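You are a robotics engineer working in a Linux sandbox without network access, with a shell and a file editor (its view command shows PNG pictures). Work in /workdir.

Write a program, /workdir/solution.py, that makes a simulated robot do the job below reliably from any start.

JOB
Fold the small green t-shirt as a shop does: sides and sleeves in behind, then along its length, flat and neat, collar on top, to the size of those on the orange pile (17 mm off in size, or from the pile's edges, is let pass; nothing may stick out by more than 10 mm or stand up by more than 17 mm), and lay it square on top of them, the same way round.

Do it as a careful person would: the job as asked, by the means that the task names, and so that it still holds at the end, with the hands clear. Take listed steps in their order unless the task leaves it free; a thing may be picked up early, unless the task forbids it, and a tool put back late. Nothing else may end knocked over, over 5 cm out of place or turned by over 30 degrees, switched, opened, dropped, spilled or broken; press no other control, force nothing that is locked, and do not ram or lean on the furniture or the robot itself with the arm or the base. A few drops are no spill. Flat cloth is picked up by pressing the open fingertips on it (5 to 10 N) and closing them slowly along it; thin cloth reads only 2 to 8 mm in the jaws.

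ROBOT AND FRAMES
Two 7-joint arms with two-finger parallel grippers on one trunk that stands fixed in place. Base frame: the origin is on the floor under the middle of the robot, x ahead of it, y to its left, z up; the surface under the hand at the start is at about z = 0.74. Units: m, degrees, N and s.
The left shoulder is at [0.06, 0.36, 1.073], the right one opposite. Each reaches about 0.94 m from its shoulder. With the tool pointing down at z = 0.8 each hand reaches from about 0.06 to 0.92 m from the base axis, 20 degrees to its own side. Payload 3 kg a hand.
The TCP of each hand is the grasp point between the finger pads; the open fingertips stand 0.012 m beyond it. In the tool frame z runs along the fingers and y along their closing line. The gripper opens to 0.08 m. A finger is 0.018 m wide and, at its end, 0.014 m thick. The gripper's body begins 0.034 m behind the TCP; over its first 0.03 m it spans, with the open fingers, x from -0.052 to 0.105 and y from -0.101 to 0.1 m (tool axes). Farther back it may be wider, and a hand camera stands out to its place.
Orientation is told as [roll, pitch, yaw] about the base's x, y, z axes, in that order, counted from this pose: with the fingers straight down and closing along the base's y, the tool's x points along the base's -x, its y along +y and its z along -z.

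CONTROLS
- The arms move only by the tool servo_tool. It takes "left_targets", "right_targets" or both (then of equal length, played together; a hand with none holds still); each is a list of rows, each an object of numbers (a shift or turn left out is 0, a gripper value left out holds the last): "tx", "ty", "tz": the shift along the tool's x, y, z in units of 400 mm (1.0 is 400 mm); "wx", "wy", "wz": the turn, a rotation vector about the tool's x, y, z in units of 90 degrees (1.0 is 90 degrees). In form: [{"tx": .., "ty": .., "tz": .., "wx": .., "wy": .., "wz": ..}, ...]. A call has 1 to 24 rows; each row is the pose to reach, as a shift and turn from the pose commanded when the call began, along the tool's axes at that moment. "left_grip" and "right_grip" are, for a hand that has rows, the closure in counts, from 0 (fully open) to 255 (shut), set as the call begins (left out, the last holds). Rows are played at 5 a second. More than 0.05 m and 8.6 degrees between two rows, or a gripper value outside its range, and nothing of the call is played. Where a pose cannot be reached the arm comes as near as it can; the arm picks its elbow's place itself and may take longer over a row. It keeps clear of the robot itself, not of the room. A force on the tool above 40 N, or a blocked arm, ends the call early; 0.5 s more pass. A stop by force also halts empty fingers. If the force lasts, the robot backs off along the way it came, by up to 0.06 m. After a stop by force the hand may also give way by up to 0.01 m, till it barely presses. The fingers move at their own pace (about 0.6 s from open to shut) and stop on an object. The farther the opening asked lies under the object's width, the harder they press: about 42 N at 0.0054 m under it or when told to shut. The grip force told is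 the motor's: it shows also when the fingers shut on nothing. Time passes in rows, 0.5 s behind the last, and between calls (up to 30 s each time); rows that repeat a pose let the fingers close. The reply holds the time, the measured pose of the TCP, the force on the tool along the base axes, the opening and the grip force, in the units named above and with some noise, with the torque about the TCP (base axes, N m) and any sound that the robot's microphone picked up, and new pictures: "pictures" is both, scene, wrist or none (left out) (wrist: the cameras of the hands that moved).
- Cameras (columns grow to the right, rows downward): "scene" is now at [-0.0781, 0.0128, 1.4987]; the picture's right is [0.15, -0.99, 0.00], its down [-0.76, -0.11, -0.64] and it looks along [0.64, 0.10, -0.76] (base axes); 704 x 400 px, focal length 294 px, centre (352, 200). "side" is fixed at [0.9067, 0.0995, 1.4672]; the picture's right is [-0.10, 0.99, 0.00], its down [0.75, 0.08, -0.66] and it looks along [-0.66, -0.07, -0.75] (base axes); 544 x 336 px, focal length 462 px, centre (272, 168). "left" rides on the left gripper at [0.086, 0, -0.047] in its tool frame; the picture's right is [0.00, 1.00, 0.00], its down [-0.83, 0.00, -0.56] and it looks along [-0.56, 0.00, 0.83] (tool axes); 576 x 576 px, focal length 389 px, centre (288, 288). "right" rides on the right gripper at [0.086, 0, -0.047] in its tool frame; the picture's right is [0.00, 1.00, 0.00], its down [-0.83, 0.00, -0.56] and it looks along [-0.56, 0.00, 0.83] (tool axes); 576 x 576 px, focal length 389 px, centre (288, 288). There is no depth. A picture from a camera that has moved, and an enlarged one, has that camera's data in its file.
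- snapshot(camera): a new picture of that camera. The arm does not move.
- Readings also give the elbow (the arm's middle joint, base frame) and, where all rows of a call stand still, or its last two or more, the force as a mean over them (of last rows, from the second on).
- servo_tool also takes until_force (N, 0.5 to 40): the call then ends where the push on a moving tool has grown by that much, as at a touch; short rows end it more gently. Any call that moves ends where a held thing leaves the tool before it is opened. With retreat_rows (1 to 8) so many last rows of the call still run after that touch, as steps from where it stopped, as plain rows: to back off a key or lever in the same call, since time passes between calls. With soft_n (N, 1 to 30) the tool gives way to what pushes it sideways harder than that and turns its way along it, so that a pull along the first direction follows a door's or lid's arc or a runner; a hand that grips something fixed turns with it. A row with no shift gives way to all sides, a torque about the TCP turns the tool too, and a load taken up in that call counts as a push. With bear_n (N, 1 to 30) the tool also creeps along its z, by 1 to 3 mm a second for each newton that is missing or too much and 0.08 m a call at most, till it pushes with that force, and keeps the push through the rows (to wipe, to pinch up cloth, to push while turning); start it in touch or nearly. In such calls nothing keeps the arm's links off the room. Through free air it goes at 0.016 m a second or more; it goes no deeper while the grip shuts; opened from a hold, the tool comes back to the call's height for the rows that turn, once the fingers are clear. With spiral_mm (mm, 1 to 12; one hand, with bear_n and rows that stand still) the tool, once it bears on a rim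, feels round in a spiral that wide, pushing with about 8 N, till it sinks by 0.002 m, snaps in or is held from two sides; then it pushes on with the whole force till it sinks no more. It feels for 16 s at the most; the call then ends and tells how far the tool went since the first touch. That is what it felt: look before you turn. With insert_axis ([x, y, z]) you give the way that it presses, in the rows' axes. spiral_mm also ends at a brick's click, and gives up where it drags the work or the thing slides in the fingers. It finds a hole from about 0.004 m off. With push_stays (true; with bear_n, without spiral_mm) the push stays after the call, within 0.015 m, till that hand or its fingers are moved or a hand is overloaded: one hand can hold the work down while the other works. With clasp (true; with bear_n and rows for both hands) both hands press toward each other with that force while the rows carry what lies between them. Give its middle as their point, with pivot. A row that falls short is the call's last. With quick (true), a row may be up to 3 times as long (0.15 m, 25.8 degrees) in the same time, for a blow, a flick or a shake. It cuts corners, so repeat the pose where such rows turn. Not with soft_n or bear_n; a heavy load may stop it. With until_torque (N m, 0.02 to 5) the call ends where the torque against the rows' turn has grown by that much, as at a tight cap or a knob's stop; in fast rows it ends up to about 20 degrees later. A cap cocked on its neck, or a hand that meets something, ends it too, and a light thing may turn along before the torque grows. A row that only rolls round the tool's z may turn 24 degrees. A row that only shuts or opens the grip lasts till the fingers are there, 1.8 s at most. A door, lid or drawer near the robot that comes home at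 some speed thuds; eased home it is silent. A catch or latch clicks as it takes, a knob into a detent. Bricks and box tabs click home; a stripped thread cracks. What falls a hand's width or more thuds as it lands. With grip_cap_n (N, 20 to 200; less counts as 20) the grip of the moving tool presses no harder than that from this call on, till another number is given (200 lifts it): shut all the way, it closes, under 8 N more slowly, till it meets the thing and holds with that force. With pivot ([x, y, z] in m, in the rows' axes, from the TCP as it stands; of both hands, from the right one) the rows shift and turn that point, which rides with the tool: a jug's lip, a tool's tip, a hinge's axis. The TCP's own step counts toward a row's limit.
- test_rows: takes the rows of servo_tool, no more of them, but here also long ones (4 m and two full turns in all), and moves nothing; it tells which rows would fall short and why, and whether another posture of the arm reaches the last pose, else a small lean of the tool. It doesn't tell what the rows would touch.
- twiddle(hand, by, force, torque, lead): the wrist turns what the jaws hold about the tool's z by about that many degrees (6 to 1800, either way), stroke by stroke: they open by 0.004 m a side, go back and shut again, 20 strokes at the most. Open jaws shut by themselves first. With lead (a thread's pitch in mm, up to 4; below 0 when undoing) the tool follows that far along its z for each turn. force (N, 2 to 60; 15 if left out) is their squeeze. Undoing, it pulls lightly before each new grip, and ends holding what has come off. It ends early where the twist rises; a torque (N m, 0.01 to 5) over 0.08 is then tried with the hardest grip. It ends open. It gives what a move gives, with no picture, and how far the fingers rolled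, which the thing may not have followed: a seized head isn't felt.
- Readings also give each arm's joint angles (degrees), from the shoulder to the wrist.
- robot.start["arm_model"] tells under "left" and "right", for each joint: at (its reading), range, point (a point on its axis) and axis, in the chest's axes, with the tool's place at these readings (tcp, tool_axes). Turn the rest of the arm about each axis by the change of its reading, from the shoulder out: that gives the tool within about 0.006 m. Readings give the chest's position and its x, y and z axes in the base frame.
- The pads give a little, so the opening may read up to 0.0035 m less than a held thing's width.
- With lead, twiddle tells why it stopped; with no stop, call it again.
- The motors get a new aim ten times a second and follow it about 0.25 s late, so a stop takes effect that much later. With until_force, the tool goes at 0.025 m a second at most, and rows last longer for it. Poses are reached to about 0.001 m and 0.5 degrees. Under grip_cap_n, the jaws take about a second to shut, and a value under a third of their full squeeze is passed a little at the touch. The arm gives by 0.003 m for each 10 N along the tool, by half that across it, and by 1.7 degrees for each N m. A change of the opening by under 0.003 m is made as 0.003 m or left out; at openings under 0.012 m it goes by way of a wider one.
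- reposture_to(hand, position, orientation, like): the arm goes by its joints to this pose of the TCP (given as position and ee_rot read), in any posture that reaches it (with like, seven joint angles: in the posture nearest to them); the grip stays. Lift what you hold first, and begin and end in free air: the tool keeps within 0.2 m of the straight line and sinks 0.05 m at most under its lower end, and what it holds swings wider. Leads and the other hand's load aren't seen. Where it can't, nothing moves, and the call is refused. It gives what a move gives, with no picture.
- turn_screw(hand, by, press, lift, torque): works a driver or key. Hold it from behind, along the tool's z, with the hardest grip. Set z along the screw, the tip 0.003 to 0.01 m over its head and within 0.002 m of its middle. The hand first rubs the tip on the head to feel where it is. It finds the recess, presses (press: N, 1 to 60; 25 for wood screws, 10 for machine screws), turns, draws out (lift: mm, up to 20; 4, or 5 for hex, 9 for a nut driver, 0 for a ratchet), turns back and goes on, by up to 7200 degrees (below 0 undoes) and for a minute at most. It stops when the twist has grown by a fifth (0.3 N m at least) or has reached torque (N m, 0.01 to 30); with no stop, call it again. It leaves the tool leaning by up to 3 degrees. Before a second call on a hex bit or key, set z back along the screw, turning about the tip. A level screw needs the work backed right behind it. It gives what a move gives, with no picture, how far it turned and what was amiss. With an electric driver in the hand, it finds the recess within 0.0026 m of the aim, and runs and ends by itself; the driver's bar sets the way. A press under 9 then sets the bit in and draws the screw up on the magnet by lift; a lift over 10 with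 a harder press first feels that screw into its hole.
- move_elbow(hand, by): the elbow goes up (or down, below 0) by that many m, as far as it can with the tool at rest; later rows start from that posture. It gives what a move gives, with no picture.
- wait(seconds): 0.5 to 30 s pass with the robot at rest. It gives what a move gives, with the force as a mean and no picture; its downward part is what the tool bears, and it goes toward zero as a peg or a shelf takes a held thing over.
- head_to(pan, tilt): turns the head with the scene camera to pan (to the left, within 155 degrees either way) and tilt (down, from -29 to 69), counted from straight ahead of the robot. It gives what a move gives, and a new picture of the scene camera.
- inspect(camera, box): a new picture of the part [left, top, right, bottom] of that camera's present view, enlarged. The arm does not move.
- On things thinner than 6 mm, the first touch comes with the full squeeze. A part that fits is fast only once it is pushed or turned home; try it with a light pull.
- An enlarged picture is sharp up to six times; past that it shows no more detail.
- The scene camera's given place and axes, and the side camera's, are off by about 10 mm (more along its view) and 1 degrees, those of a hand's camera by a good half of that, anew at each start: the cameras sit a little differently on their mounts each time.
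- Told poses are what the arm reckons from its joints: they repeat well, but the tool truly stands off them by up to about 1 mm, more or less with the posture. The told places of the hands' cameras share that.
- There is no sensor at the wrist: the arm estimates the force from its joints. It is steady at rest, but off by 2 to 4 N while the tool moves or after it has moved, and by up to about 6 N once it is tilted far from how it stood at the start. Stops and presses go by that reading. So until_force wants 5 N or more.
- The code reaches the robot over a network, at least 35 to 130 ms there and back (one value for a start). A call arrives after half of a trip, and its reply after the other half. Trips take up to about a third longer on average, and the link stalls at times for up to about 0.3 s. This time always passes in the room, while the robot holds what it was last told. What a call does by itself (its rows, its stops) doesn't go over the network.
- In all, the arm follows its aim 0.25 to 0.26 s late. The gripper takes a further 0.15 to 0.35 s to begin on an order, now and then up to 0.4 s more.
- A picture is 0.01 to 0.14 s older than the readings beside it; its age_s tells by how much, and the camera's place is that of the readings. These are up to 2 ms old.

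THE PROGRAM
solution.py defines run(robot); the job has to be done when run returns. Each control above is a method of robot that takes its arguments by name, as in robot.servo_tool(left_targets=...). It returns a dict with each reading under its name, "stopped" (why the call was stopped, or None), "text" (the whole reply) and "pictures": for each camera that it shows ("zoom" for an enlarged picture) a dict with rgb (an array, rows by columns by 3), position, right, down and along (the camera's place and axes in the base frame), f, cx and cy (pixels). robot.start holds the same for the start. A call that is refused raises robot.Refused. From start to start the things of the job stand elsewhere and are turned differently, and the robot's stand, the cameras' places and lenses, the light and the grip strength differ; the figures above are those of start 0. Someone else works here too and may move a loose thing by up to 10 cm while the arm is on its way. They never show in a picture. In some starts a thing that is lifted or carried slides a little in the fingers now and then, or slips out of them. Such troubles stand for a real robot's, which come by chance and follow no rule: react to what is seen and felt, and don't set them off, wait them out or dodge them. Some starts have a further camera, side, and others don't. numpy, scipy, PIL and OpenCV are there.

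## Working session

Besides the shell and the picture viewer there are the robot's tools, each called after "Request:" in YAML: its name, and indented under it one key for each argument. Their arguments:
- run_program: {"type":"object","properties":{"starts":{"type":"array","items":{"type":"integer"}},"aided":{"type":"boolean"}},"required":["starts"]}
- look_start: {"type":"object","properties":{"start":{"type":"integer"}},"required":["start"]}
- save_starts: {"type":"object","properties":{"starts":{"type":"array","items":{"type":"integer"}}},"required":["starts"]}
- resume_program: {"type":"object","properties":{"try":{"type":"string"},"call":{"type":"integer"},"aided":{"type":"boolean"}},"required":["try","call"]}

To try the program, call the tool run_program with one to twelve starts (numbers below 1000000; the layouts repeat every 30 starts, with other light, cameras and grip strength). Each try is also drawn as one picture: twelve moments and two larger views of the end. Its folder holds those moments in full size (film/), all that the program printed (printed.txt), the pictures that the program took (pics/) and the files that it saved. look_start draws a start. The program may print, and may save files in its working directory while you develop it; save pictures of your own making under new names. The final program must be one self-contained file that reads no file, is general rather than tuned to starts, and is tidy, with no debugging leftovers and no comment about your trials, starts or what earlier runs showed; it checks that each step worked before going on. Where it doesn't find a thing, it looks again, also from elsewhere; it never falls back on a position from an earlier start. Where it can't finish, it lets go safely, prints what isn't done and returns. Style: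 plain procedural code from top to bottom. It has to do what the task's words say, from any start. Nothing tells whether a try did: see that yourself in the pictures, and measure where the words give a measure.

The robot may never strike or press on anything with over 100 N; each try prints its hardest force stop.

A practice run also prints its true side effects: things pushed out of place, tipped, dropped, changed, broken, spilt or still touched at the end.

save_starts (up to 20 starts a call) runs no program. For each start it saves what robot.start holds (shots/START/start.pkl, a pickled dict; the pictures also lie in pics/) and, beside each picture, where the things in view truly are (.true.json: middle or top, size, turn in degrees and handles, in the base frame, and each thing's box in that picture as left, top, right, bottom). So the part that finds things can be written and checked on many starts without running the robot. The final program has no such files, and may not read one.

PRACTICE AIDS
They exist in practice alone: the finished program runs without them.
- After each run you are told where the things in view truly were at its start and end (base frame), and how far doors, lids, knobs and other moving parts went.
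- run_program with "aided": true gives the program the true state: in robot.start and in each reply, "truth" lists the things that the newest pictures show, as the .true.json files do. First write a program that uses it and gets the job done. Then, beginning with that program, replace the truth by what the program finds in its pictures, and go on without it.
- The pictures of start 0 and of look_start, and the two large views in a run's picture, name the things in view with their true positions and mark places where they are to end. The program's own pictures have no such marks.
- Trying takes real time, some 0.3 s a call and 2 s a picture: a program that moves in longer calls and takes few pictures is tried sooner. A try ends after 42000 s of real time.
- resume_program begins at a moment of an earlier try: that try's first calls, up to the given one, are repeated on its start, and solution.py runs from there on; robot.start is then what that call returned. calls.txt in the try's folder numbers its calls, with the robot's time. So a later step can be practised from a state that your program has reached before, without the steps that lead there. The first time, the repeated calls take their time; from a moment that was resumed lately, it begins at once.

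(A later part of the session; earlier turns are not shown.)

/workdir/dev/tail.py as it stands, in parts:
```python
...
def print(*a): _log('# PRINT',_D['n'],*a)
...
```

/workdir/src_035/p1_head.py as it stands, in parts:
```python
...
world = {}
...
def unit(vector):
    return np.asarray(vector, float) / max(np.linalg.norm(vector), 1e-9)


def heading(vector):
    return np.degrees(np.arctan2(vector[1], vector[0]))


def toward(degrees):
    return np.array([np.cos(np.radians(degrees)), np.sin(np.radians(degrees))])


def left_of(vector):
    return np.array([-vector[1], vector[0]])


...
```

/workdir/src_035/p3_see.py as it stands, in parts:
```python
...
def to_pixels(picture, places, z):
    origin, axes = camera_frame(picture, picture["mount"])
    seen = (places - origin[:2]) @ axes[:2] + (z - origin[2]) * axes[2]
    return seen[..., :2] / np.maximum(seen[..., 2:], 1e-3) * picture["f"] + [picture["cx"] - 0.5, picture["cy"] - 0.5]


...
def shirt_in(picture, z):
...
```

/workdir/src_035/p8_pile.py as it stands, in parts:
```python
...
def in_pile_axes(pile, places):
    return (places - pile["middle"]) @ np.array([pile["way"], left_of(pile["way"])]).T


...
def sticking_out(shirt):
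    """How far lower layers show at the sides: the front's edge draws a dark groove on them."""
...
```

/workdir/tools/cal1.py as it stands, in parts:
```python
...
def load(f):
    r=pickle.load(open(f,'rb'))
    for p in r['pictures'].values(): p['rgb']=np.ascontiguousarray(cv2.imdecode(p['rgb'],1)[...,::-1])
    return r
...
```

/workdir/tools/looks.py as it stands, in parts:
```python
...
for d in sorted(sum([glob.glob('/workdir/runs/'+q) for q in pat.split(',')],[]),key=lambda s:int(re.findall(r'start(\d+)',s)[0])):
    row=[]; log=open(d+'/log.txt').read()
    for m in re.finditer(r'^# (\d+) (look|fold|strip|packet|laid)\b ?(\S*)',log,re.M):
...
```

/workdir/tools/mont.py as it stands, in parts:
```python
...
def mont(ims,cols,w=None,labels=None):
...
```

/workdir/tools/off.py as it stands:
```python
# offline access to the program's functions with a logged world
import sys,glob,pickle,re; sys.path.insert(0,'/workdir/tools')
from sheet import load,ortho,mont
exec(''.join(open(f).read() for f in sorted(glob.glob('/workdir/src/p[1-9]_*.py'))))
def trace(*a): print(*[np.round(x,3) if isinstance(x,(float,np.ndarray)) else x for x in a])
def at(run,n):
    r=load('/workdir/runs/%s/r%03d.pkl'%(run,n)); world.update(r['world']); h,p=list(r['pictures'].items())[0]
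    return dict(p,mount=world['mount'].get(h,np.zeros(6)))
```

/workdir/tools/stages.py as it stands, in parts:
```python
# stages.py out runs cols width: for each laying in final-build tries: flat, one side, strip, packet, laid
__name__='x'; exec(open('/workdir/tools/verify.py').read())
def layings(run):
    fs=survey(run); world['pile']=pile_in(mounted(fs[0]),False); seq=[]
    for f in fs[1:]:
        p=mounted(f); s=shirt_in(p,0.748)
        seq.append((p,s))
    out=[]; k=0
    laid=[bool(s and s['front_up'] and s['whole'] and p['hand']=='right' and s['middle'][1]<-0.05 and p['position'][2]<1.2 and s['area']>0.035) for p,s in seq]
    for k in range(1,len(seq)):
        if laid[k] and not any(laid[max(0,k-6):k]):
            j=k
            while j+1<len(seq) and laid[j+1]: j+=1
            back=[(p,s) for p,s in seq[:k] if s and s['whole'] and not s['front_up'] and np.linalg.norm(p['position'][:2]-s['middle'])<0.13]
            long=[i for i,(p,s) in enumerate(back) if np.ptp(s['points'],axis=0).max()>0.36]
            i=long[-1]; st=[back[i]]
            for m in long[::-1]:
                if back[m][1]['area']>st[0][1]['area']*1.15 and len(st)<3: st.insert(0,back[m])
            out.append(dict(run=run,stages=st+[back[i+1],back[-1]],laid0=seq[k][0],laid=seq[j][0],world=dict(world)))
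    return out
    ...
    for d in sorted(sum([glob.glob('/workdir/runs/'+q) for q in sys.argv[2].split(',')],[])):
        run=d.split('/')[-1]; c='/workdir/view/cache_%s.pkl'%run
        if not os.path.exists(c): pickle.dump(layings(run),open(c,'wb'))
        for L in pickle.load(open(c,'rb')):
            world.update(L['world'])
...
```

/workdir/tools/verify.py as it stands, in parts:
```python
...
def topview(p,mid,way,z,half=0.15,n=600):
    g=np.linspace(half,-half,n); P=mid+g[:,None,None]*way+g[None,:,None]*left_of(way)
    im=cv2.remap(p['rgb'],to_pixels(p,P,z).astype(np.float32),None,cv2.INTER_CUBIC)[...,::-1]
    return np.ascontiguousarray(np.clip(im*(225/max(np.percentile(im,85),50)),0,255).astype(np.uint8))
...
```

View /workdir/view/s35a.png

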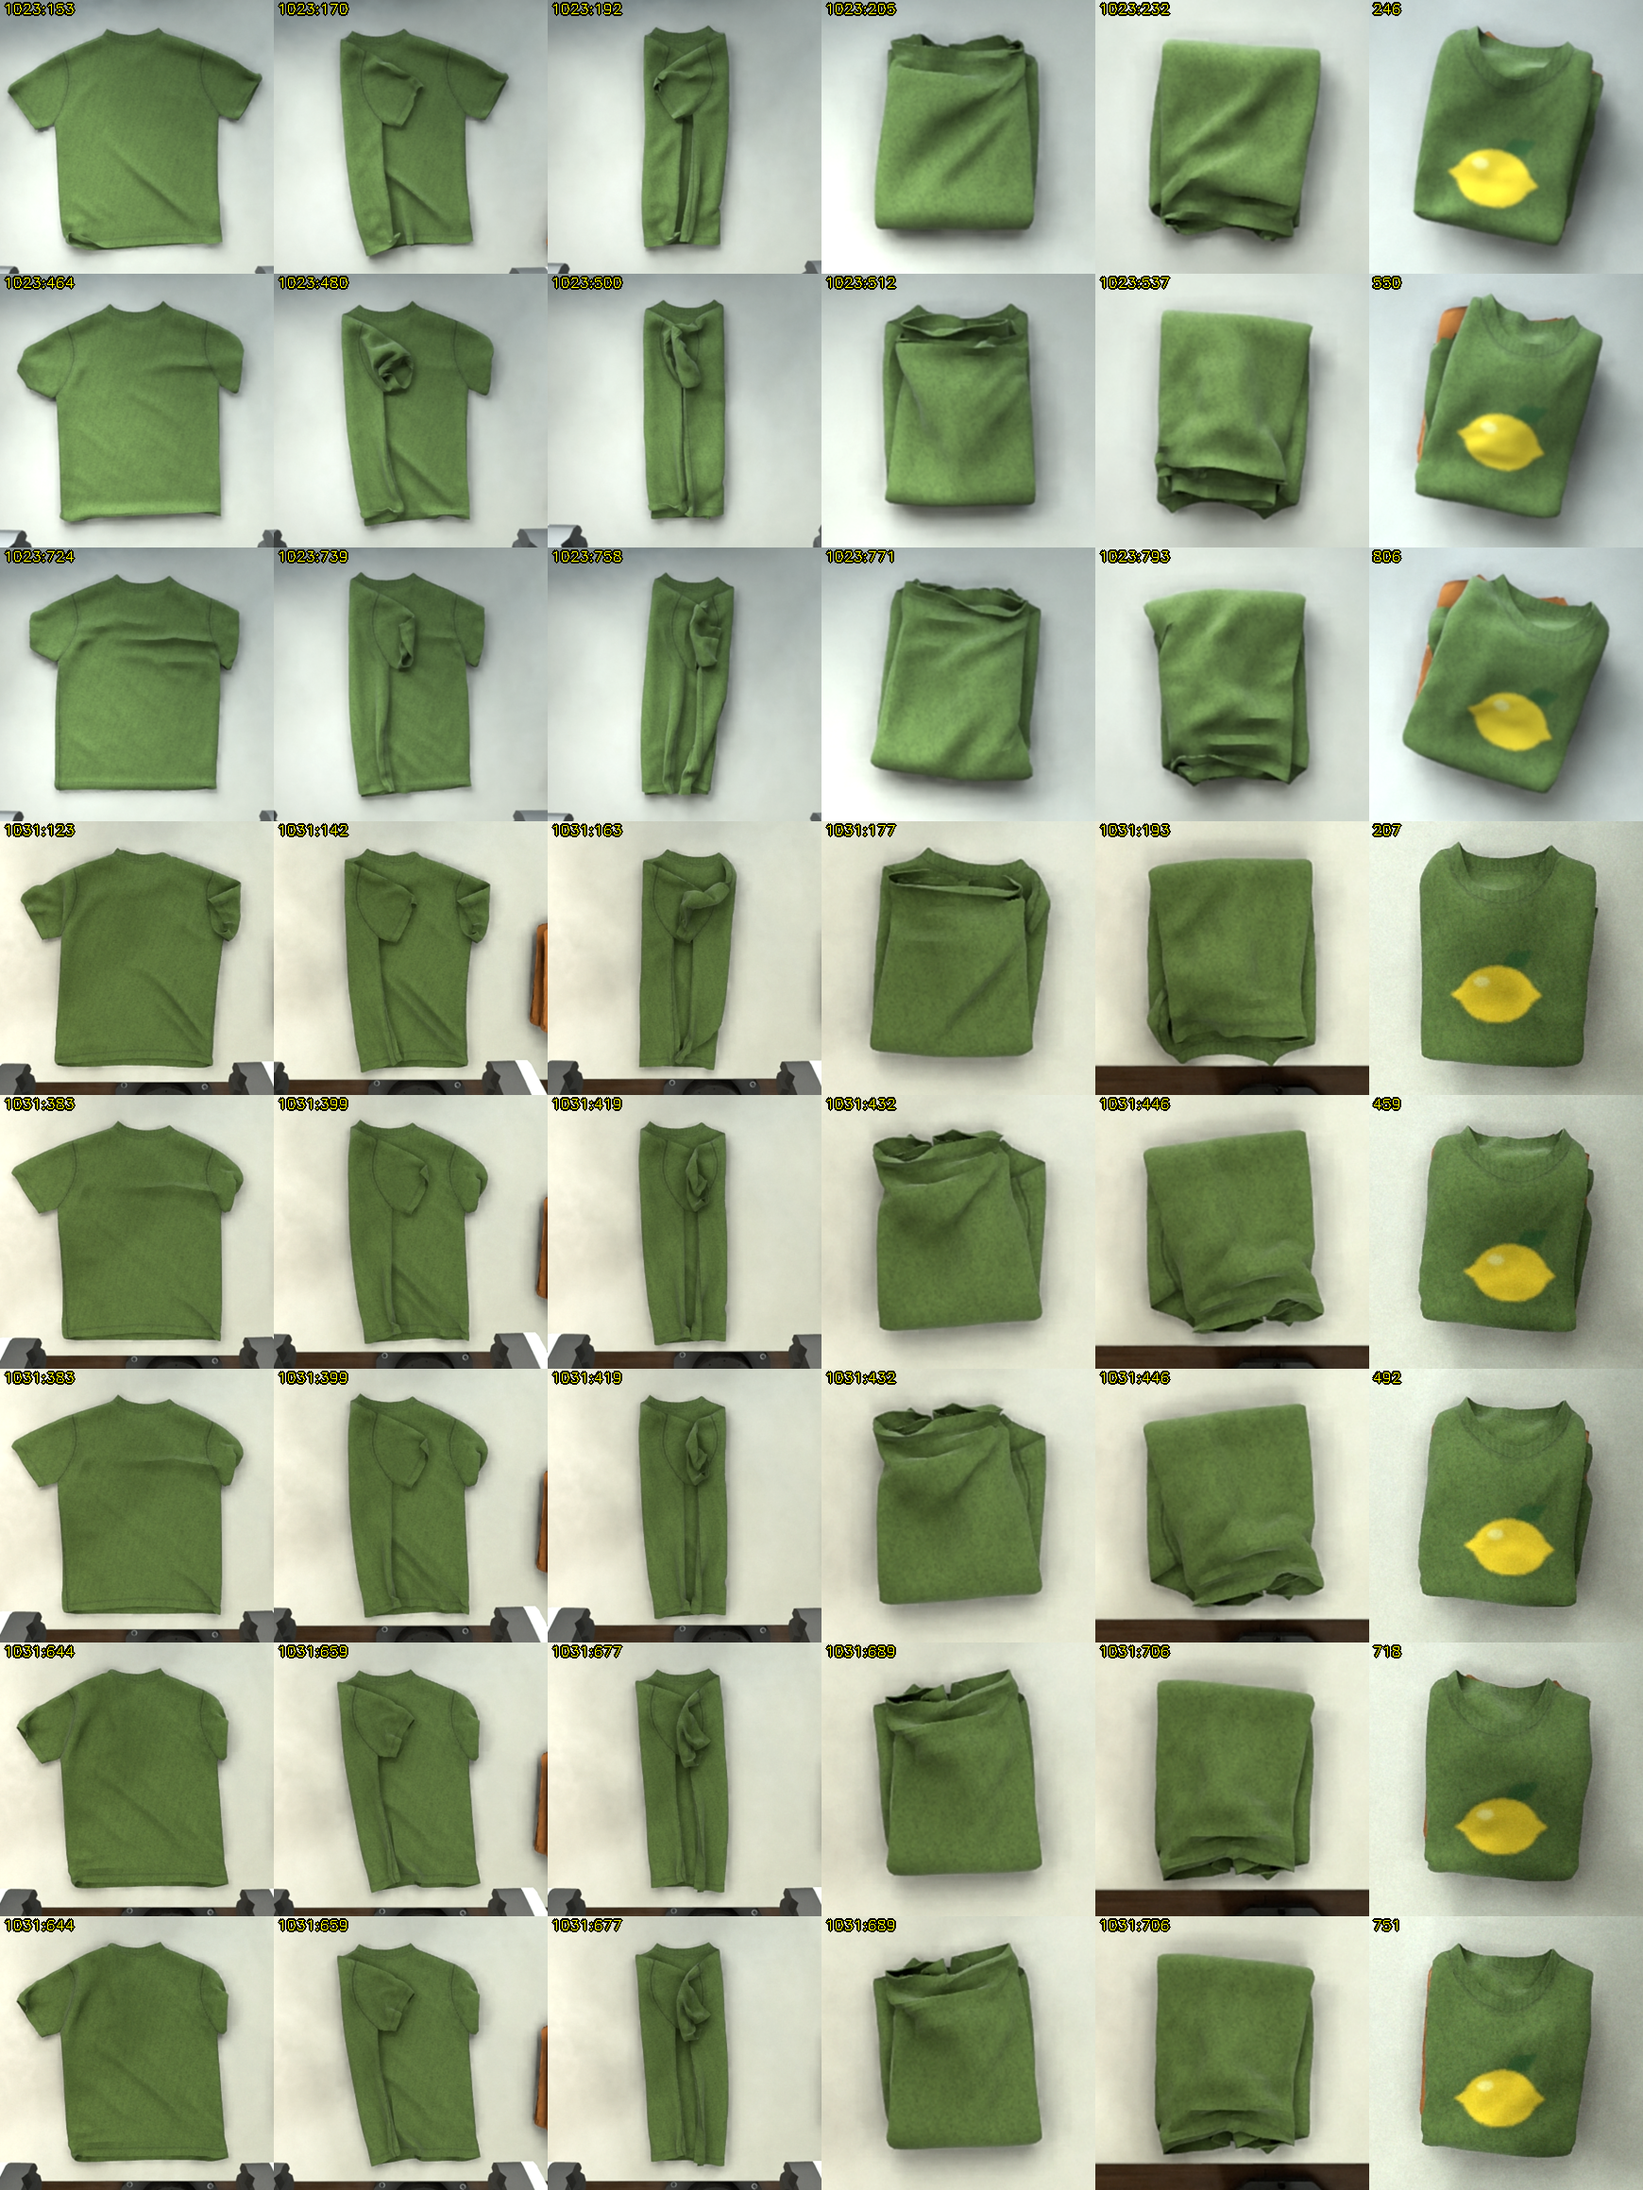

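```bash
cd /workdir && sed -i "s/        for L in pickle.load(open(c,'rb')):/        for L in {L['stages'][0][0]['n']:L for L in pickle.load(open(c,'rb'))[::-1]}.values().__reversed__():/" tools/stages.py && python tools/stages.py view/s35b.png 035_start1021,035_start1025,035_start1028 270
```

```text
(no output)
```

View /workdir/view/s35b.png

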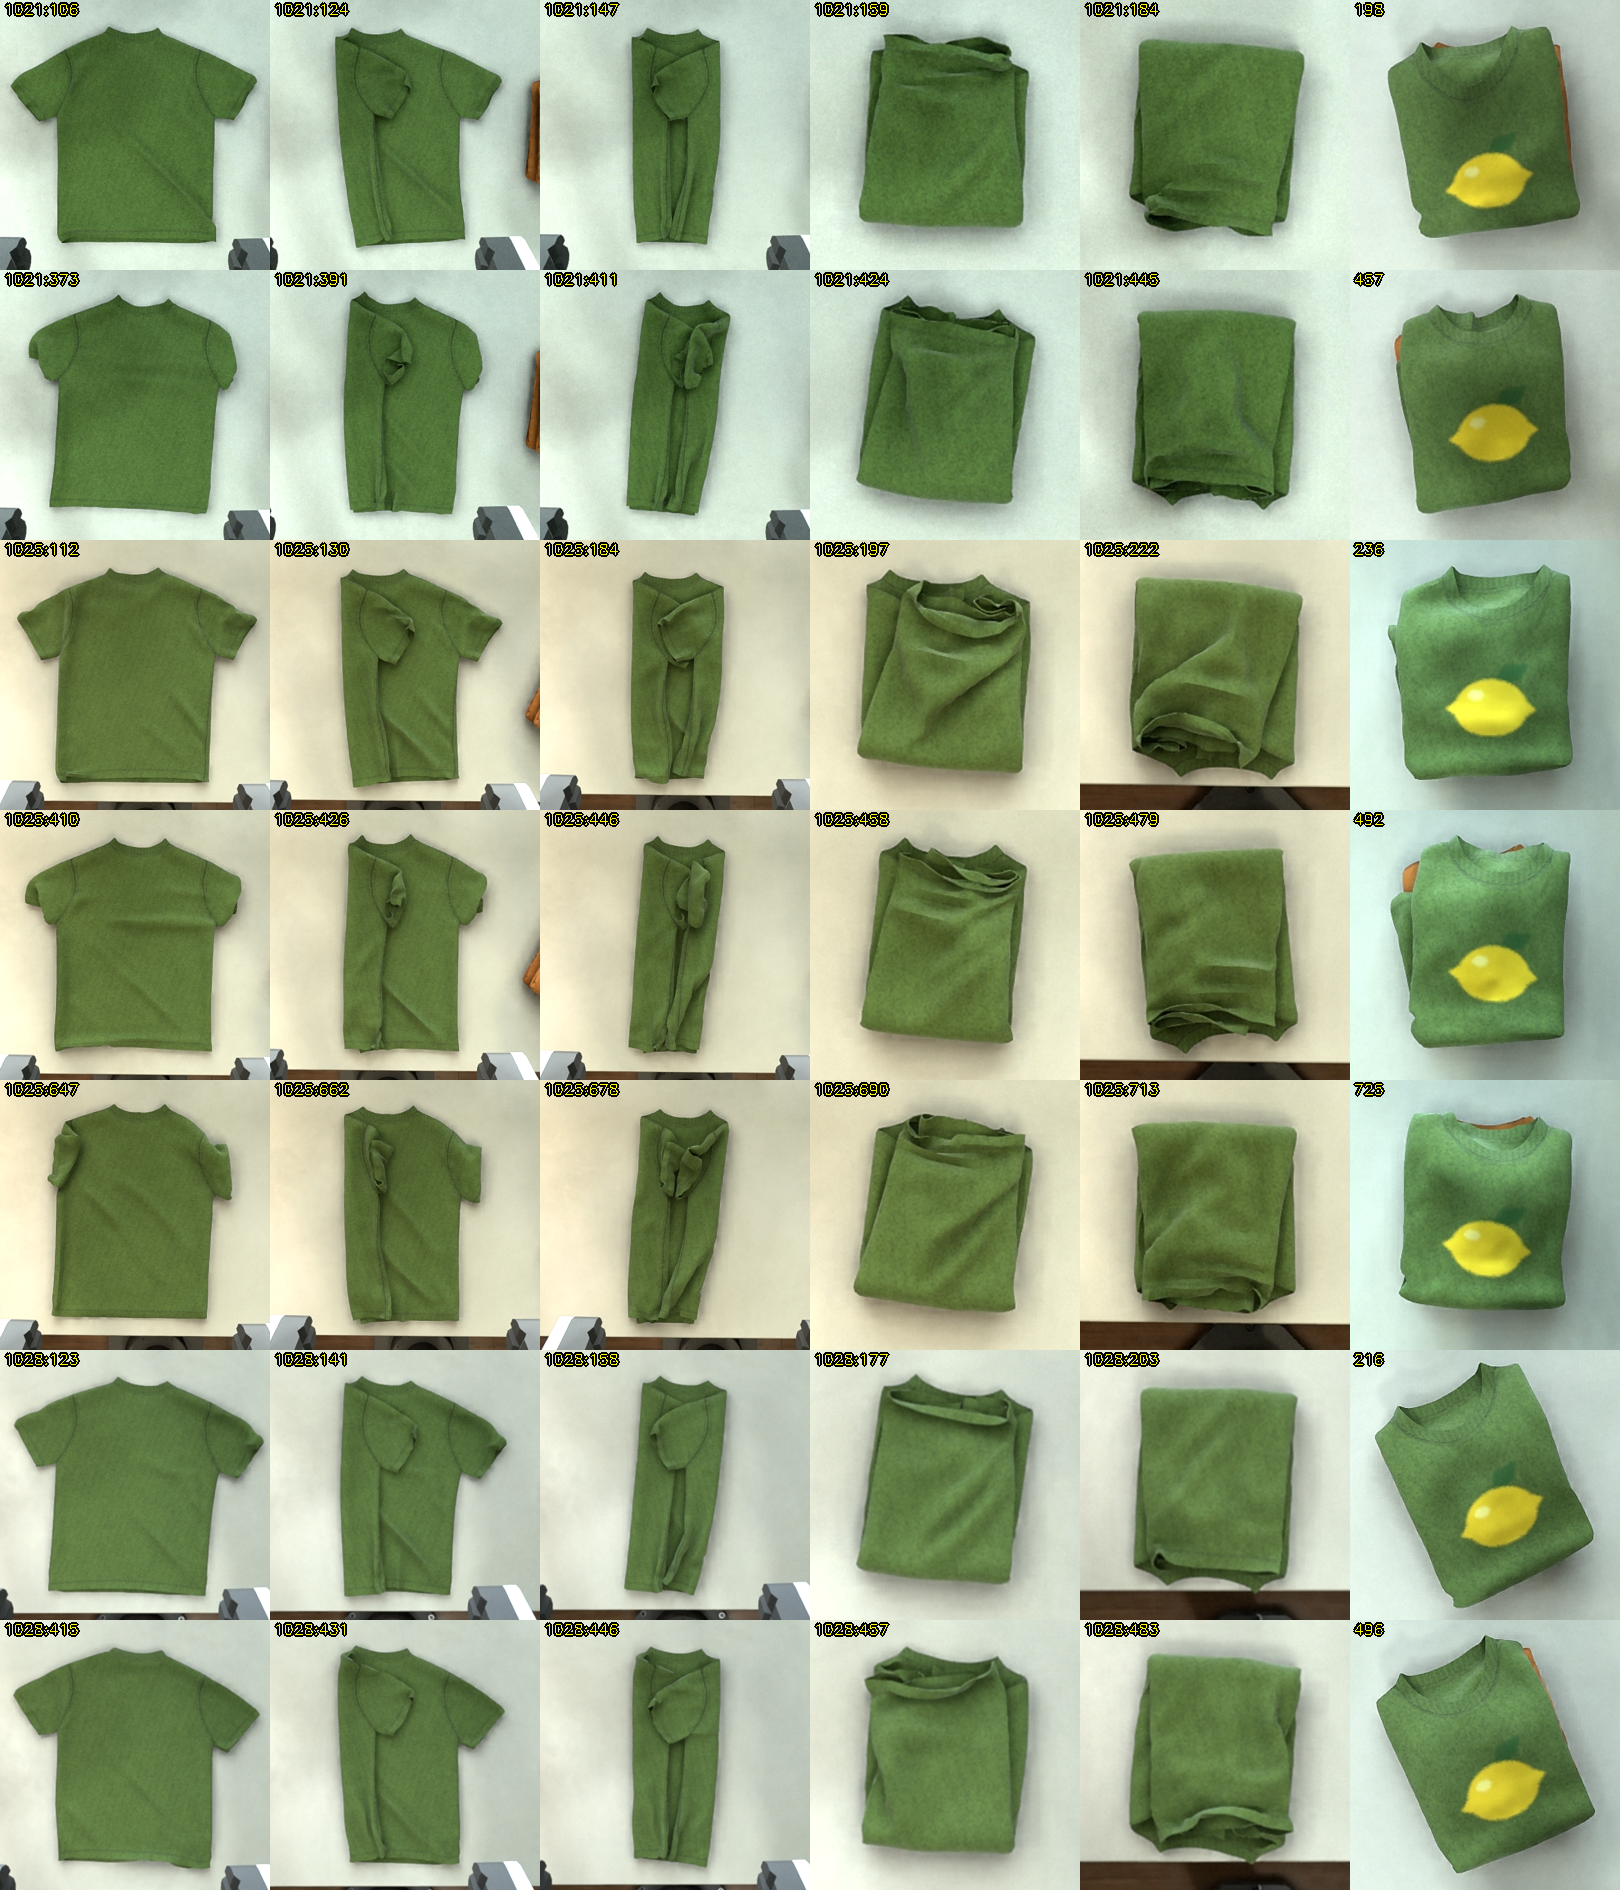

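```bash
cd /workdir && cat > tools/laidset.py <<'E'
# collects all laid views (dev runs 024+ and final-build runs) into one pickle of shirts
__name__='x'; exec(open('/workdir/tools/verify.py').read())
items=[]
def add(name,p):
    s=shirt_in(p,0.794)
    if not s or not s['front_up'] or s['area']>0.055: return
    box=cv2.boxPoints(cv2.minAreaRect((s["points"]*1000).astype(np.float32)))/1000
    s['way']=max((unit(box[k]-box[k-1]) for k in range(4)),key=lambda v:v[0]); s['middle']=box.mean(0); del s['mask']; items.append((name,s))
for d in sorted(glob.glob('/workdir/runs/0[23]*_start*')):
    run=d.split('/')[-1]
    if int(run[:3])<24: continue
    if os.path.exists(d+'/log.txt'):
        for n in re.findall(r'^# (\d+) laid',open(d+'/log.txt').read(),re.M):
            try: add(run[1:3]+'_'+run[9:]+':'+n,at(run,int(n)))
            except Exception as e: print(run,n,repr(e))
    elif os.path.exists('/workdir/view/cache_%s.pkl'%run):
        for L in {L['stages'][0][0]['n']:L for L in pickle.load(open('/workdir/view/cache_%s.pkl'%run,'rb'))[::-1]}.values():
            world.update(L['world']); add(run[9:]+':%d'%L['laid']['n'],L['laid'])
pickle.dump(items,open('/workdir/view/laidset.pkl','wb')); print(len(items))
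E
python tools/laidset.py; cat > /tmp/g.py <<'E'
__name__='x'; exec(open('/workdir/tools/verify.py').read())
items=dict(pickle.load(open('/workdir/view/laidset.pkl','rb')))
ims=[];lab=[]
for name in sys.argv[1].split(','):
    shirt=items[name]
    depths, picture = np.arange(0.001, 0.036, 0.0005), shirt["picture"]
    normals = gaussian_filter1d(shirt["normals"], 4, axis=0, mode="wrap")
    pixels = to_pixels(picture, shirt["points"][:, None] - depths[:, None] * normals[:, None], shirt["z"])
    grey = map_coordinates(np.log(picture["rgb"].sum(axis=2) + 10.0), [pixels[..., 1], pixels[..., 0]], order=1)
    grey = gaussian_filter1d(gaussian_filter1d(grey, 1.5, axis=0, mode="wrap"), 1.5, axis=1)
    groove = grey_closing(grey, (1, 15), mode="nearest") - grey
    im=topview(picture,shirt['middle'],shirt['way'],0.794)
    px=lambda P:tuple((300-in_pile_axes(shirt,P)[::-1]*2000).astype(int).tolist())
    for P,n,g in zip(shirt['points'],normals,groove):
        cv2.circle(im,px(P),1,(255,0,0),-1)
        if g.max()>0.1: cv2.circle(im,px(P-n*depths[g.argmax()]),1,(0,0,255) if g.max()>0.125 else (255,255,255),-1)
    ims.append(im);lab.append(name+' %.0f'%(1e3*sticking_out(shirt)))
cv2.imwrite('/workdir/view/g.png',mont(ims,3,600,lab))
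E
python /tmp/g.py 1023:806,1025:236,1025:492
```

```text
109
```

View /workdir/view/g.png

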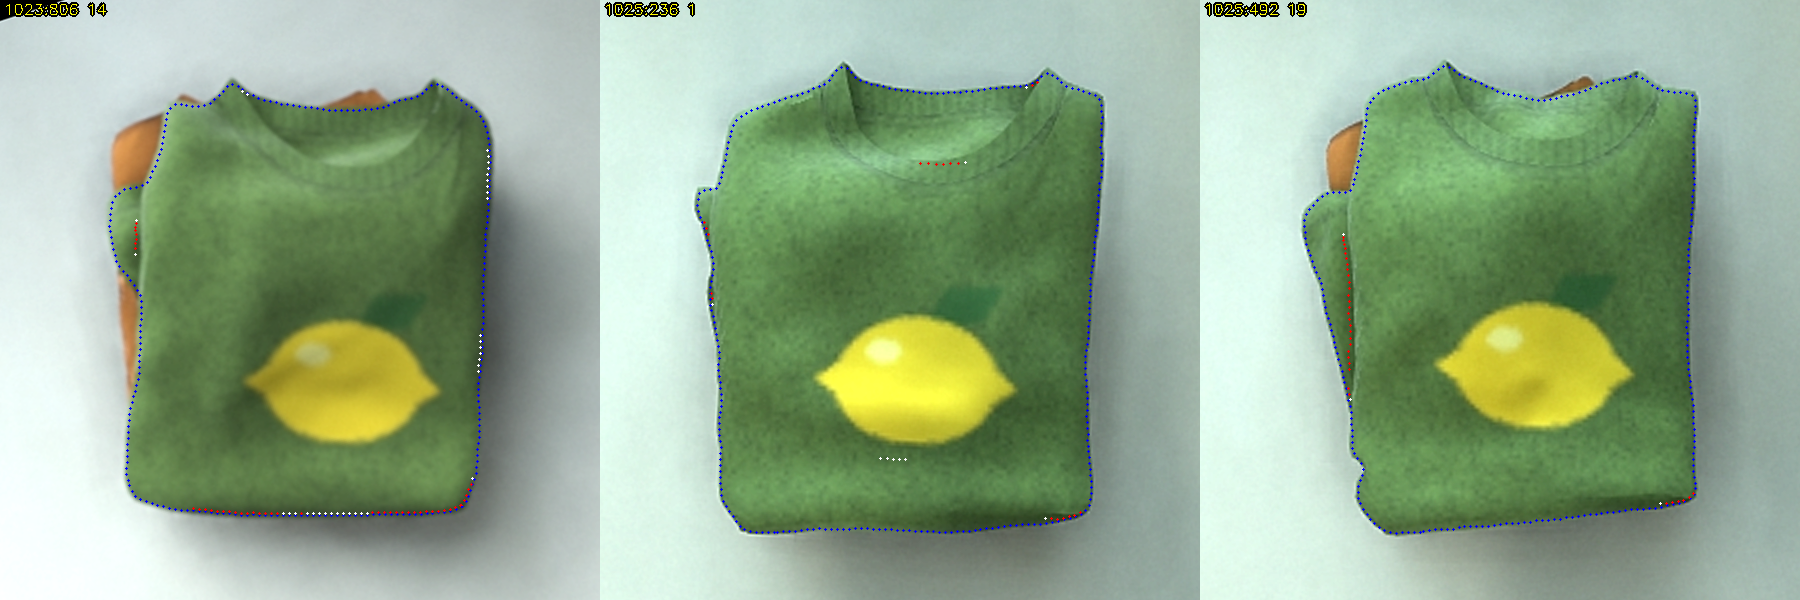

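```bash
cd /workdir && cat > /tmp/g2.py <<'E'
__name__='x'; exec(open('/workdir/tools/verify.py').read())
from scipy.ndimage import grey_opening
items=pickle.load(open('/workdir/view/laidset.pkl','rb'))
def both(shirt,med=5,thr=0.125,L=21,side=0.85):
    depths, picture = np.arange(0.001, 0.026, 0.0005), shirt["picture"]
    normals = gaussian_filter1d(shirt["normals"], 4, axis=0, mode="wrap")
    pixels = to_pixels(picture, shirt["points"][:, None] - depths[:, None] * normals[:, None], shirt["z"])
    grey = map_coordinates(np.log(picture["rgb"].sum(axis=2) + 10.0), [pixels[..., 1], pixels[..., 0]], order=1)
    grey = gaussian_filter1d(gaussian_filter1d(grey, 1.5, axis=0, mode="wrap"), 1.5, axis=1)
    groove = grey_closing(grey, (1, 15), mode="nearest") - grey
    at_side = np.abs(normals @ left_of(shirt["way"])) > side
    g=median_filter(depths[groove.argmax(axis=1)] * (groove.max(axis=1) > thr) * at_side, med, mode="wrap").max()
    across=np.abs(in_pile_axes(shirt,shirt['points'])[:,1])
    return g*1e3,(across-grey_opening(across,L,mode='wrap')).max()*1e3
def straight(shirt,thr=0.125,med=5):
    depths, picture = np.arange(0.001, 0.026, 0.0005), shirt["picture"]
    along,across=in_pile_axes(shirt,shirt['points']).T
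    outward=np.sign(across)[:,None]*left_of(shirt['way'])
    pixels = to_pixels(picture, shirt["points"][:, None] - depths[:, None] * outward[:, None], shirt["z"])
    grey = map_coordinates(np.log(picture["rgb"].sum(axis=2) + 10.0), [pixels[..., 1], pixels[..., 0]], order=1)
    grey = gaussian_filter1d(gaussian_filter1d(grey, 1.5, axis=0, mode="wrap"), 1.5, axis=1)
    groove = grey_closing(grey, (1, 15), mode="nearest") - grey
    at_side=(np.abs(along+0.01)<0.08)
    return 1e3*median_filter(depths[groove.argmax(axis=1)] * (groove.max(axis=1) > thr) * at_side, med, mode="wrap").max()
ims=[];lab=[];R=[]
for name,s in items:
    g,t=both(s); g2=straight(s,0.11); R.append((g,t,g2))
    if max(g,t,g2)>6.5: ims.append((max(g,t,g2),topview(s['picture'],s['middle'],s['way'],0.794,0.135),'%s g%.0f t%.0f s%.0f'%(name.split('_')[-1],g,t,g2)))
ims.sort(key=lambda a:a[0]); print(len(ims)); R=np.array(R); print(np.percentile(R,[25,50,75,90],axis=0))
cv2.imwrite('/workdir/view/g.png',mont([a[1] for a in ims],8,235,[a[2] for a in ims]))
E
python /tmp/g2.py
```

```text
31
[[ 0.          2.93200121  0.        ]
 [ 1.          4.11270972  1.        ]
 [ 2.          5.75023145  2.        ]
 [10.2         8.34488192  9.6       ]]
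```

View /workdir/view/g.png

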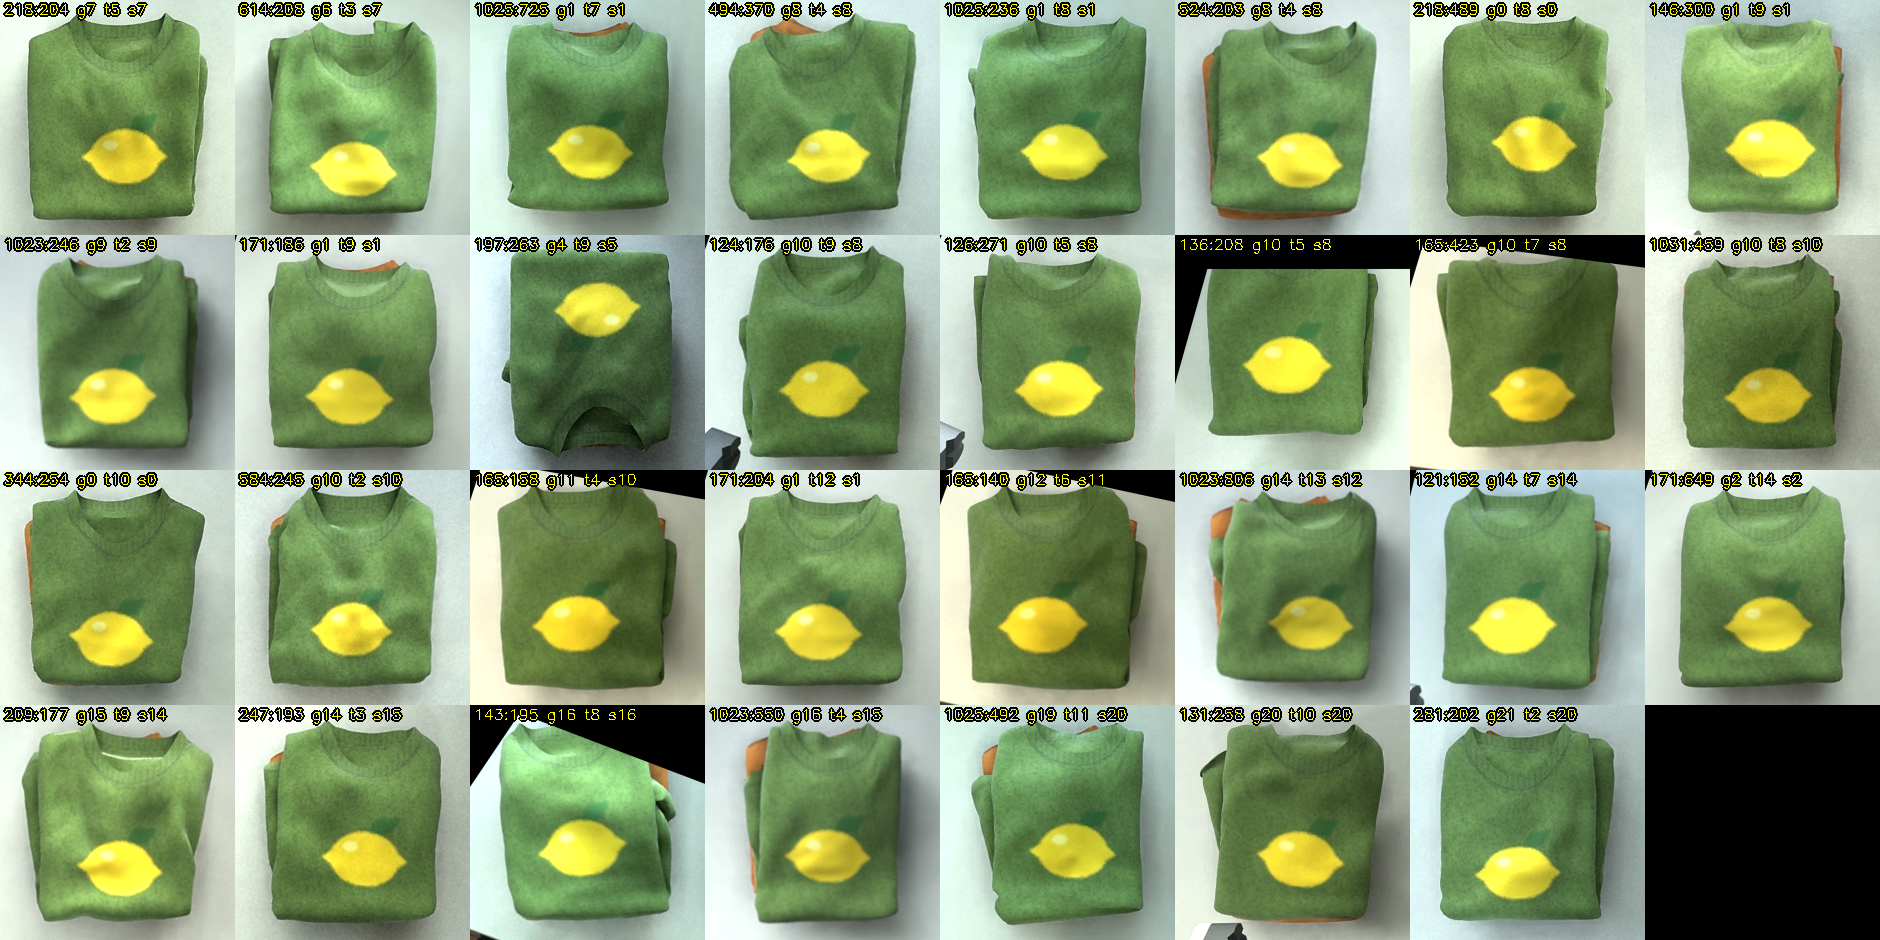

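```bash
cd /workdir && cat >> /tmp/g2.py <<'E'
D=dict(items)
for thr,med in ((0.11,5),(0.10,5),(0.09,5),(0.11,3),(0.10,3)):
    s=D['1023:806']; a=[straight(dict(s,way=toward(heading(s['way'])+d)),thr,med) for d in (-5,-2,0,2,5)]
    new=[(n,round(straight(s,thr,med))) for (n,s),r in zip(items,R) if straight(s,thr,med)>6 and max(r[0],r[2])<6]
    print(thr,med,np.round(a),new)
E
python /tmp/g2.py; grep -h -B4 -E 'STOP.*force on the tool' runs/0{27,28,29,30,31,32,33}_*/log.txt | grep -E '^\[' | cut -c1-250 | head -40
```

```text
31
[[ 0.          2.93200121  0.        ]
 [ 1.          4.11270972  1.        ]
 [ 2.          5.75023145  2.        ]
 [10.2         8.34488192  9.6       ]]
0.11 5 [12. 12. 12. 12. 12.] []
0.1 5 [12. 12. 12. 12. 12.] []
0.09 5 [12. 12. 12. 12. 12.] [('25_161:358', 26), ('1030:212', 26)]
0.11 3 [13. 13. 12. 12. 12.] []
0.1 3 [13. 13. 12. 12. 12.] []
[50] t=67.3 w=509 carry<carry_pair<hold_by_tip_and_tail<shake_out l:[0.5913,0.3121,1.098][0.,0.,-19] F[0.,0.,1] w0.003 r:[0.5905,-0.0469,1.099][0.,0.,-0.] F[3,3,-2] w0.0029 
[51] t=70.8 w=554 carry<carry_pair<pull_taut<hold_by_tip_and_tail l:[0.5906,0.3711,1.099][-0.,0.,-20] F[1,-4,-0.] w0.003 r:[0.5905,-0.1067,1.1][0.,-0.,-0.] F[4,6,-1] w0.003 STOP stopped in row 15 (left hand): the force on the tool changed by as much 
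[52] t=72.6 w=511 carry<carry_pair<hold_by_tip_and_tail<shake_out l:[0.6342,0.2296,1.096][0.,0.,-4] F[-1,-1,0.] w0.004 r:[0.6353,-0.1296,1.099][0.,0.,0.] F[1,0.,1] w0.0025 
[53] t=76.1 w=549 carry<carry_pair<pull_taut<hold_by_tip_and_tail l:[0.6335,0.2874,1.098][0.,0.,-5] F[2,-4,1] w0.0043 r:[0.6341,-0.1877,1.101][-0.,0.,0.] F[0.,4,0.] w0.0025 STOP stopped in row 15 (right hand): the force on the tool changed by as much
[214] t=413.4 w=4014 travel<pinch<take_to_middle<clear_the_pile l:[0.6366,-0.1773,0.8507][0.,-8,0.] F[0.,-0.,0.] w0.04 r:[0.3979,-0.5193,1.051][0.,0.,60] F[1,0.,0.] w0.04 
[215] t=416.4 w=4050 pinch<take_to_middle<clear_the_pile<persist l:[0.6381,-0.1783,0.8026][0.,-8,0.] F[2,-1,3] w0.04 r:[0.3978,-0.5191,1.052][-0.,0.,60] F[-0.,1,1] w0.04 STOP stopped in row 7 (left hand): the force on the tool changed by as much as w
[256] t=498.5 w=4603 carry<carry_pair<hold_by_tip_and_tail<shake_out l:[0.6333,0.2295,1.095][0.,0.,-7] F[2,0.,-0.] w0.003 r:[0.6344,-0.131,1.1][0.,0.,0.] F[0.,2,0.] w0.003 
[257] t=500.2 w=4616 carry<carry_pair<pull_taut<hold_by_tip_and_tail l:[0.6331,0.2467,1.097][0.,0.,-6] F[0.,-3,-1] w0.003 r:[0.6343,-0.1465,1.1][0.,0.,0.] F[1,2,1] w0.0027 STOP stopped in row 6 (left hand): the force on the tool changed by as much as
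[279] t=548.8 w=4879 carry<carry_pair<hold_by_tip_and_tail<shake_out l:[0.636,0.2271,1.097][0.,0.,-10] F[1,1,0.] w0.0037 r:[0.6349,-0.1303,1.1][-0.,0.,-0.] F[1,0.,-0.] w0.0032 
[280] t=551.4 w=4891 carry<carry_pair<pull_taut<hold_by_tip_and_tail l:[0.6358,0.2674,1.098][0.,0.,-10] F[-1,-0.,-1] w0.0037 r:[0.6348,-0.1685,1.1][-0.,0.,-0.] F[-0.,1,1] w0.0035 STOP stopped in row 10 (left hand): the force on the tool changed by as
[304] t=599.6 w=5214 carry<carry_pair<hold_by_tip_and_tail<shake_out l:[0.6347,0.2301,1.098][-0.,0.,-9] F[1,-1,-2] w0.0035 r:[0.6343,-0.1307,1.099][-0.,0.,0.] F[1,-1,0.] w0.0035 
[305] t=602.5 w=5242 carry<carry_pair<pull_taut<hold_by_tip_and_tail l:[0.6338,0.278,1.1][0.,0.,-8] F[1,-2,0.] w0.0035 r:[0.6348,-0.1785,1.1][0.,0.,-0.] F[1,2,1] w0.0035 STOP stopped in row 12 (right hand): the force on the tool changed by as much as
[48] t=61.9 w=541 carry<carry_pair<hold_by_tip_and_tail<shake_out l:[0.631,0.3082,1.097][-0.,0.,-13] F[-0.,-2,-1] w0.0029 r:[0.6308,-0.0538,1.101][0.,0.,-0.] F[-1,1,-3] w0.0032 
[49] t=64.5 w=578 carry<carry_pair<pull_taut<hold_by_tip_and_tail l:[0.6297,0.3468,1.097][0.,-0.,-13] F[-1,-4,-0.] w0.0029 r:[0.6299,-0.0928,1.1][0.,0.,0.] F[-2,3,0.] w0.0032 STOP stopped in row 10 (left hand): the force on the tool changed by as muc
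[99] t=176.8 w=1993 travel<pinch<pinch_pair<fold_length l:[0.4579,0.1831,0.8107][8,-16,-89] F[1,-0.,-2] w0.0519 r:[0.4549,0.07,0.8094][-8,-16,93] F[-3,-0.,-1] w0.0519 
[100] t=180.5 w=2039 pinch<pinch_pair<fold_length<persist l:[0.4568,0.1831,0.7593][8,-16,-89] F[-0.,-0.,2] w0.0519 r:[0.4567,0.0702,0.7603][-8,-16,93] F[-4,0.,0.] w0.0519 STOP stopped in row 6 (left hand): the force on the tool changed by as much as 
[50] t=68.4 w=501 carry<carry_pair<hold_by_tip_and_tail<shake_out l:[0.7154,0.2296,1.098][0.,0.,27] F[1,1,1] w0.0031 r:[0.7151,-0.1303,1.1][0.,0.,0.] F[-1,0.,-0.] w0.0023 
[51] t=72.1 w=549 carry<carry_pair<pull_taut<hold_by_tip_and_tail l:[0.7147,0.2935,1.098][0.,0.,27] F[1,-2,-0.] w0.0031 r:[0.715,-0.1936,1.1][0.,0.,0.] F[0.,2,1] w0.0025 STOP stopped in row 16 (left hand): the force on the tool changed by as much as 
[115] t=223.3 w=2211 carry<carry_pair<lift_to<lay_toward_robot l:[0.717,0.1965,1.166][-0.,0.,-90] F[-1,2,-0.] w0.0038 r:[0.7155,-0.0966,1.167][-2,-0.,90] F[0.,-1,1] w0.0031 
[116] t=225.1 w=2241 carry<carry_pair<pull_taut<lay_toward_robot l:[0.7146,0.21,1.171][0.,0.,-90] F[1,-1,0.] w0.0038 r:[0.7144,-0.1102,1.17][-0.,-0.,90] F[1,2,0.] w0.0031 STOP stopped in row 4 (left hand): the force on the tool changed by as much as 
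[177] t=350.6 w=3443 travel<pinch<hold_by_tip_and_tail<shake_out l:[0.3985,0.5201,1.053][-0.,0.,-60] F[1,3,1] w0.0398 r:[0.673,-0.005,0.81][0.,0.,128] F[-0.,0.,2] w0.04 
[178] t=353.5 w=3525 pinch<hold_by_tip_and_tail<shake_out<spread_out l:[0.3978,0.5203,1.053][-0.,0.,-60] F[0.,3,1] w0.0398 r:[0.6748,-0.0052,0.7666][-0.,0.,128] F[-0.,-2,5] w0.04 STOP stopped in row 6 (right hand): the force on the tool changed by as
[191] t=375.2 w=3744 travel<pinch<hold_by_tip_and_tail<shake_out l:[0.3991,0.5203,1.051][0.,0.,-60] F[0.,2,1] w0.0398 r:[0.6936,0.0042,0.8114][0.,0.,131] F[1,-0.,1] w0.04 
[192] t=378.1 w=3797 pinch<hold_by_tip_and_tail<shake_out<spread_out l:[0.3988,0.5202,1.051][0.,0.,-60] F[-1,3,0.] w0.0398 r:[0.6936,0.0051,0.7687][-1,-0.,131] F[-0.,-1,5] w0.04 STOP stopped in row 6 (right hand): the force on the tool changed by as 
[204] t=403.3 w=4153 carry<carry_pair<hold_by_tip_and_tail<shake_out l:[0.7156,0.2297,1.097][0.,0.,-22] F[1,1,-0.] w0.0034 r:[0.7151,-0.1302,1.099][0.,0.,0.] F[1,-0.,-0.] w0.0013 
[205] t=407.0 w=4192 carry<carry_pair<pull_taut<hold_by_tip_and_tail l:[0.7145,0.294,1.1][0.,0.,-21] F[-0.,0.,-0.] w0.0034 r:[0.7143,-0.194,1.1][0.,-0.,0.] F[0.,1,-0.] w0.0013 STOP stopped in row 16 (left hand): the force on the tool changed by as mu
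[251] t=497.0 w=4816 carry<carry_pair<hold_by_tip_and_tail<shake_out l:[0.7167,0.2286,1.096][0.,0.,18] F[-1,1,0.] w0.0034 r:[0.7151,-0.1299,1.099][-0.,0.,0.] F[1,-1,-0.] w0.0031 
[252] t=499.2 w=4829 carry<carry_pair<pull_taut<hold_by_tip_and_tail l:[0.7158,0.2575,1.098][0.,0.,18] F[0.,-1,2] w0.0034 r:[0.7155,-0.1581,1.1][-0.,0.,-0.] F[0.,1,0.] w0.0032 STOP stopped in row 8 (left hand): the force on the tool changed by as muc
[276] t=553.0 w=5179 carry<carry_pair<hold_by_tip_and_tail<shake_out l:[0.7143,0.2283,1.098][0.,0.,10] F[-0.,1,-1] w0.0041 r:[0.7159,-0.1295,1.099][0.,0.,-0.] F[0.,-1,0.] w0.0032 
[277] t=554.9 w=5205 carry<carry_pair<pull_taut<hold_by_tip_and_tail l:[0.7144,0.2474,1.098][0.,0.,10] F[1,-1,1] w0.0041 r:[0.7155,-0.1501,1.1][0.,0.,-0.] F[0.,2,0.] w0.0034 STOP stopped in row 7 (right hand): the force on the tool changed by as much
[299] t=604.3 w=5625 carry<carry_pair<hold_by_tip_and_tail<shake_out l:[0.7152,0.2302,1.097][0.,0.,-11] F[0.,1,-0.] w0.0034 r:[0.7149,-0.1306,1.1][0.,0.,-0.] F[1,-1,-0.] w0.0034 
[300] t=606.3 w=5648 carry<carry_pair<pull_taut<hold_by_tip_and_tail l:[0.7144,0.2556,1.098][0.,0.,-11] F[1,1,-2] w0.0034 r:[0.7149,-0.1567,1.099][0.,-0.,0.] F[0.,-1,-0.] w0.0034 STOP stopped in row 7 (left hand): the force on the tool changed by as 
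[324] t=660.1 w=6207 carry<carry_pair<hold_by_tip_and_tail<shake_out l:[0.7165,0.2294,1.096][0.,0.,36] F[1,0.,1] w0.0031 r:[0.7147,-0.1293,1.099][-0.,0.,0.] F[0.,-2,0.] w0.0032 
[325] t=663.8 w=6245 carry<carry_pair<pull_taut<hold_by_tip_and_tail l:[0.7155,0.295,1.099][0.,0.,36] F[1,-1,-0.] w0.0031 r:[0.7151,-0.195,1.1][-0.,0.,0.] F[0.,2,1] w0.0034 STOP stopped in row 16 (right hand): the force on the tool changed by as much
[354] t=733.3 w=6662 carry<carry_pair<lift_to<lay_toward_robot l:[0.714,0.186,1.167][0.,0.,-89] F[-0.,3,1] w0.0029 r:[0.7148,-0.0867,1.167][-2,-1,91] F[0.,-0.,1] w0.0023 
[355] t=734.8 w=6668 carry<carry_pair<pull_taut<lay_toward_robot l:[0.7143,0.1954,1.169][0.,0.,-89] F[-1,-0.,1] w0.0029 r:[0.7144,-0.0958,1.169][-2,-0.,90] F[1,-1,1] w0.0023 STOP stopped in row 4 (left hand): the force on the tool changed by as much 
[378] t=799.3 w=7007 carry<carry_pair<lift_to<lay_toward_robot l:[0.7149,0.1952,1.167][0.,-0.,-91] F[2,2,2] w0.004 r:[0.7148,-0.0945,1.167][-2,-1,90] F[-0.,-1,1] w0.0043 
[379] t=800.8 w=7020 carry<carry_pair<pull_taut<lay_toward_robot l:[0.7145,0.205,1.17][0.,-0.,-91] F[0.,-1,0.] w0.004 r:[0.7149,-0.1046,1.169][-0.,-0.,90] F[1,0.,1] w0.0043 STOP stopped in row 4 (left hand): the force on the tool changed by as much a
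[397] t=843.5 w=7236 carry<carry_pair<lift_to<lay_toward_robot l:[0.7155,0.1955,1.167][0.,0.,-90] F[-1,2,-0.] w0.0041 r:[0.7153,-0.0968,1.167][-2,-1,90] F[-0.,0.,2] w0.0038 
[398] t=845.0 w=7246 carry<carry_pair<pull_taut<lay_toward_robot l:[0.7152,0.2052,1.169][-0.,0.,-90] F[-1,0.,0.] w0.0041 r:[0.7151,-0.1051,1.169][-1,-0.,90] F[-0.,1,0.] w0.0038 STOP stopped in row 4 (left hand): the force on the tool changed by as mu
```

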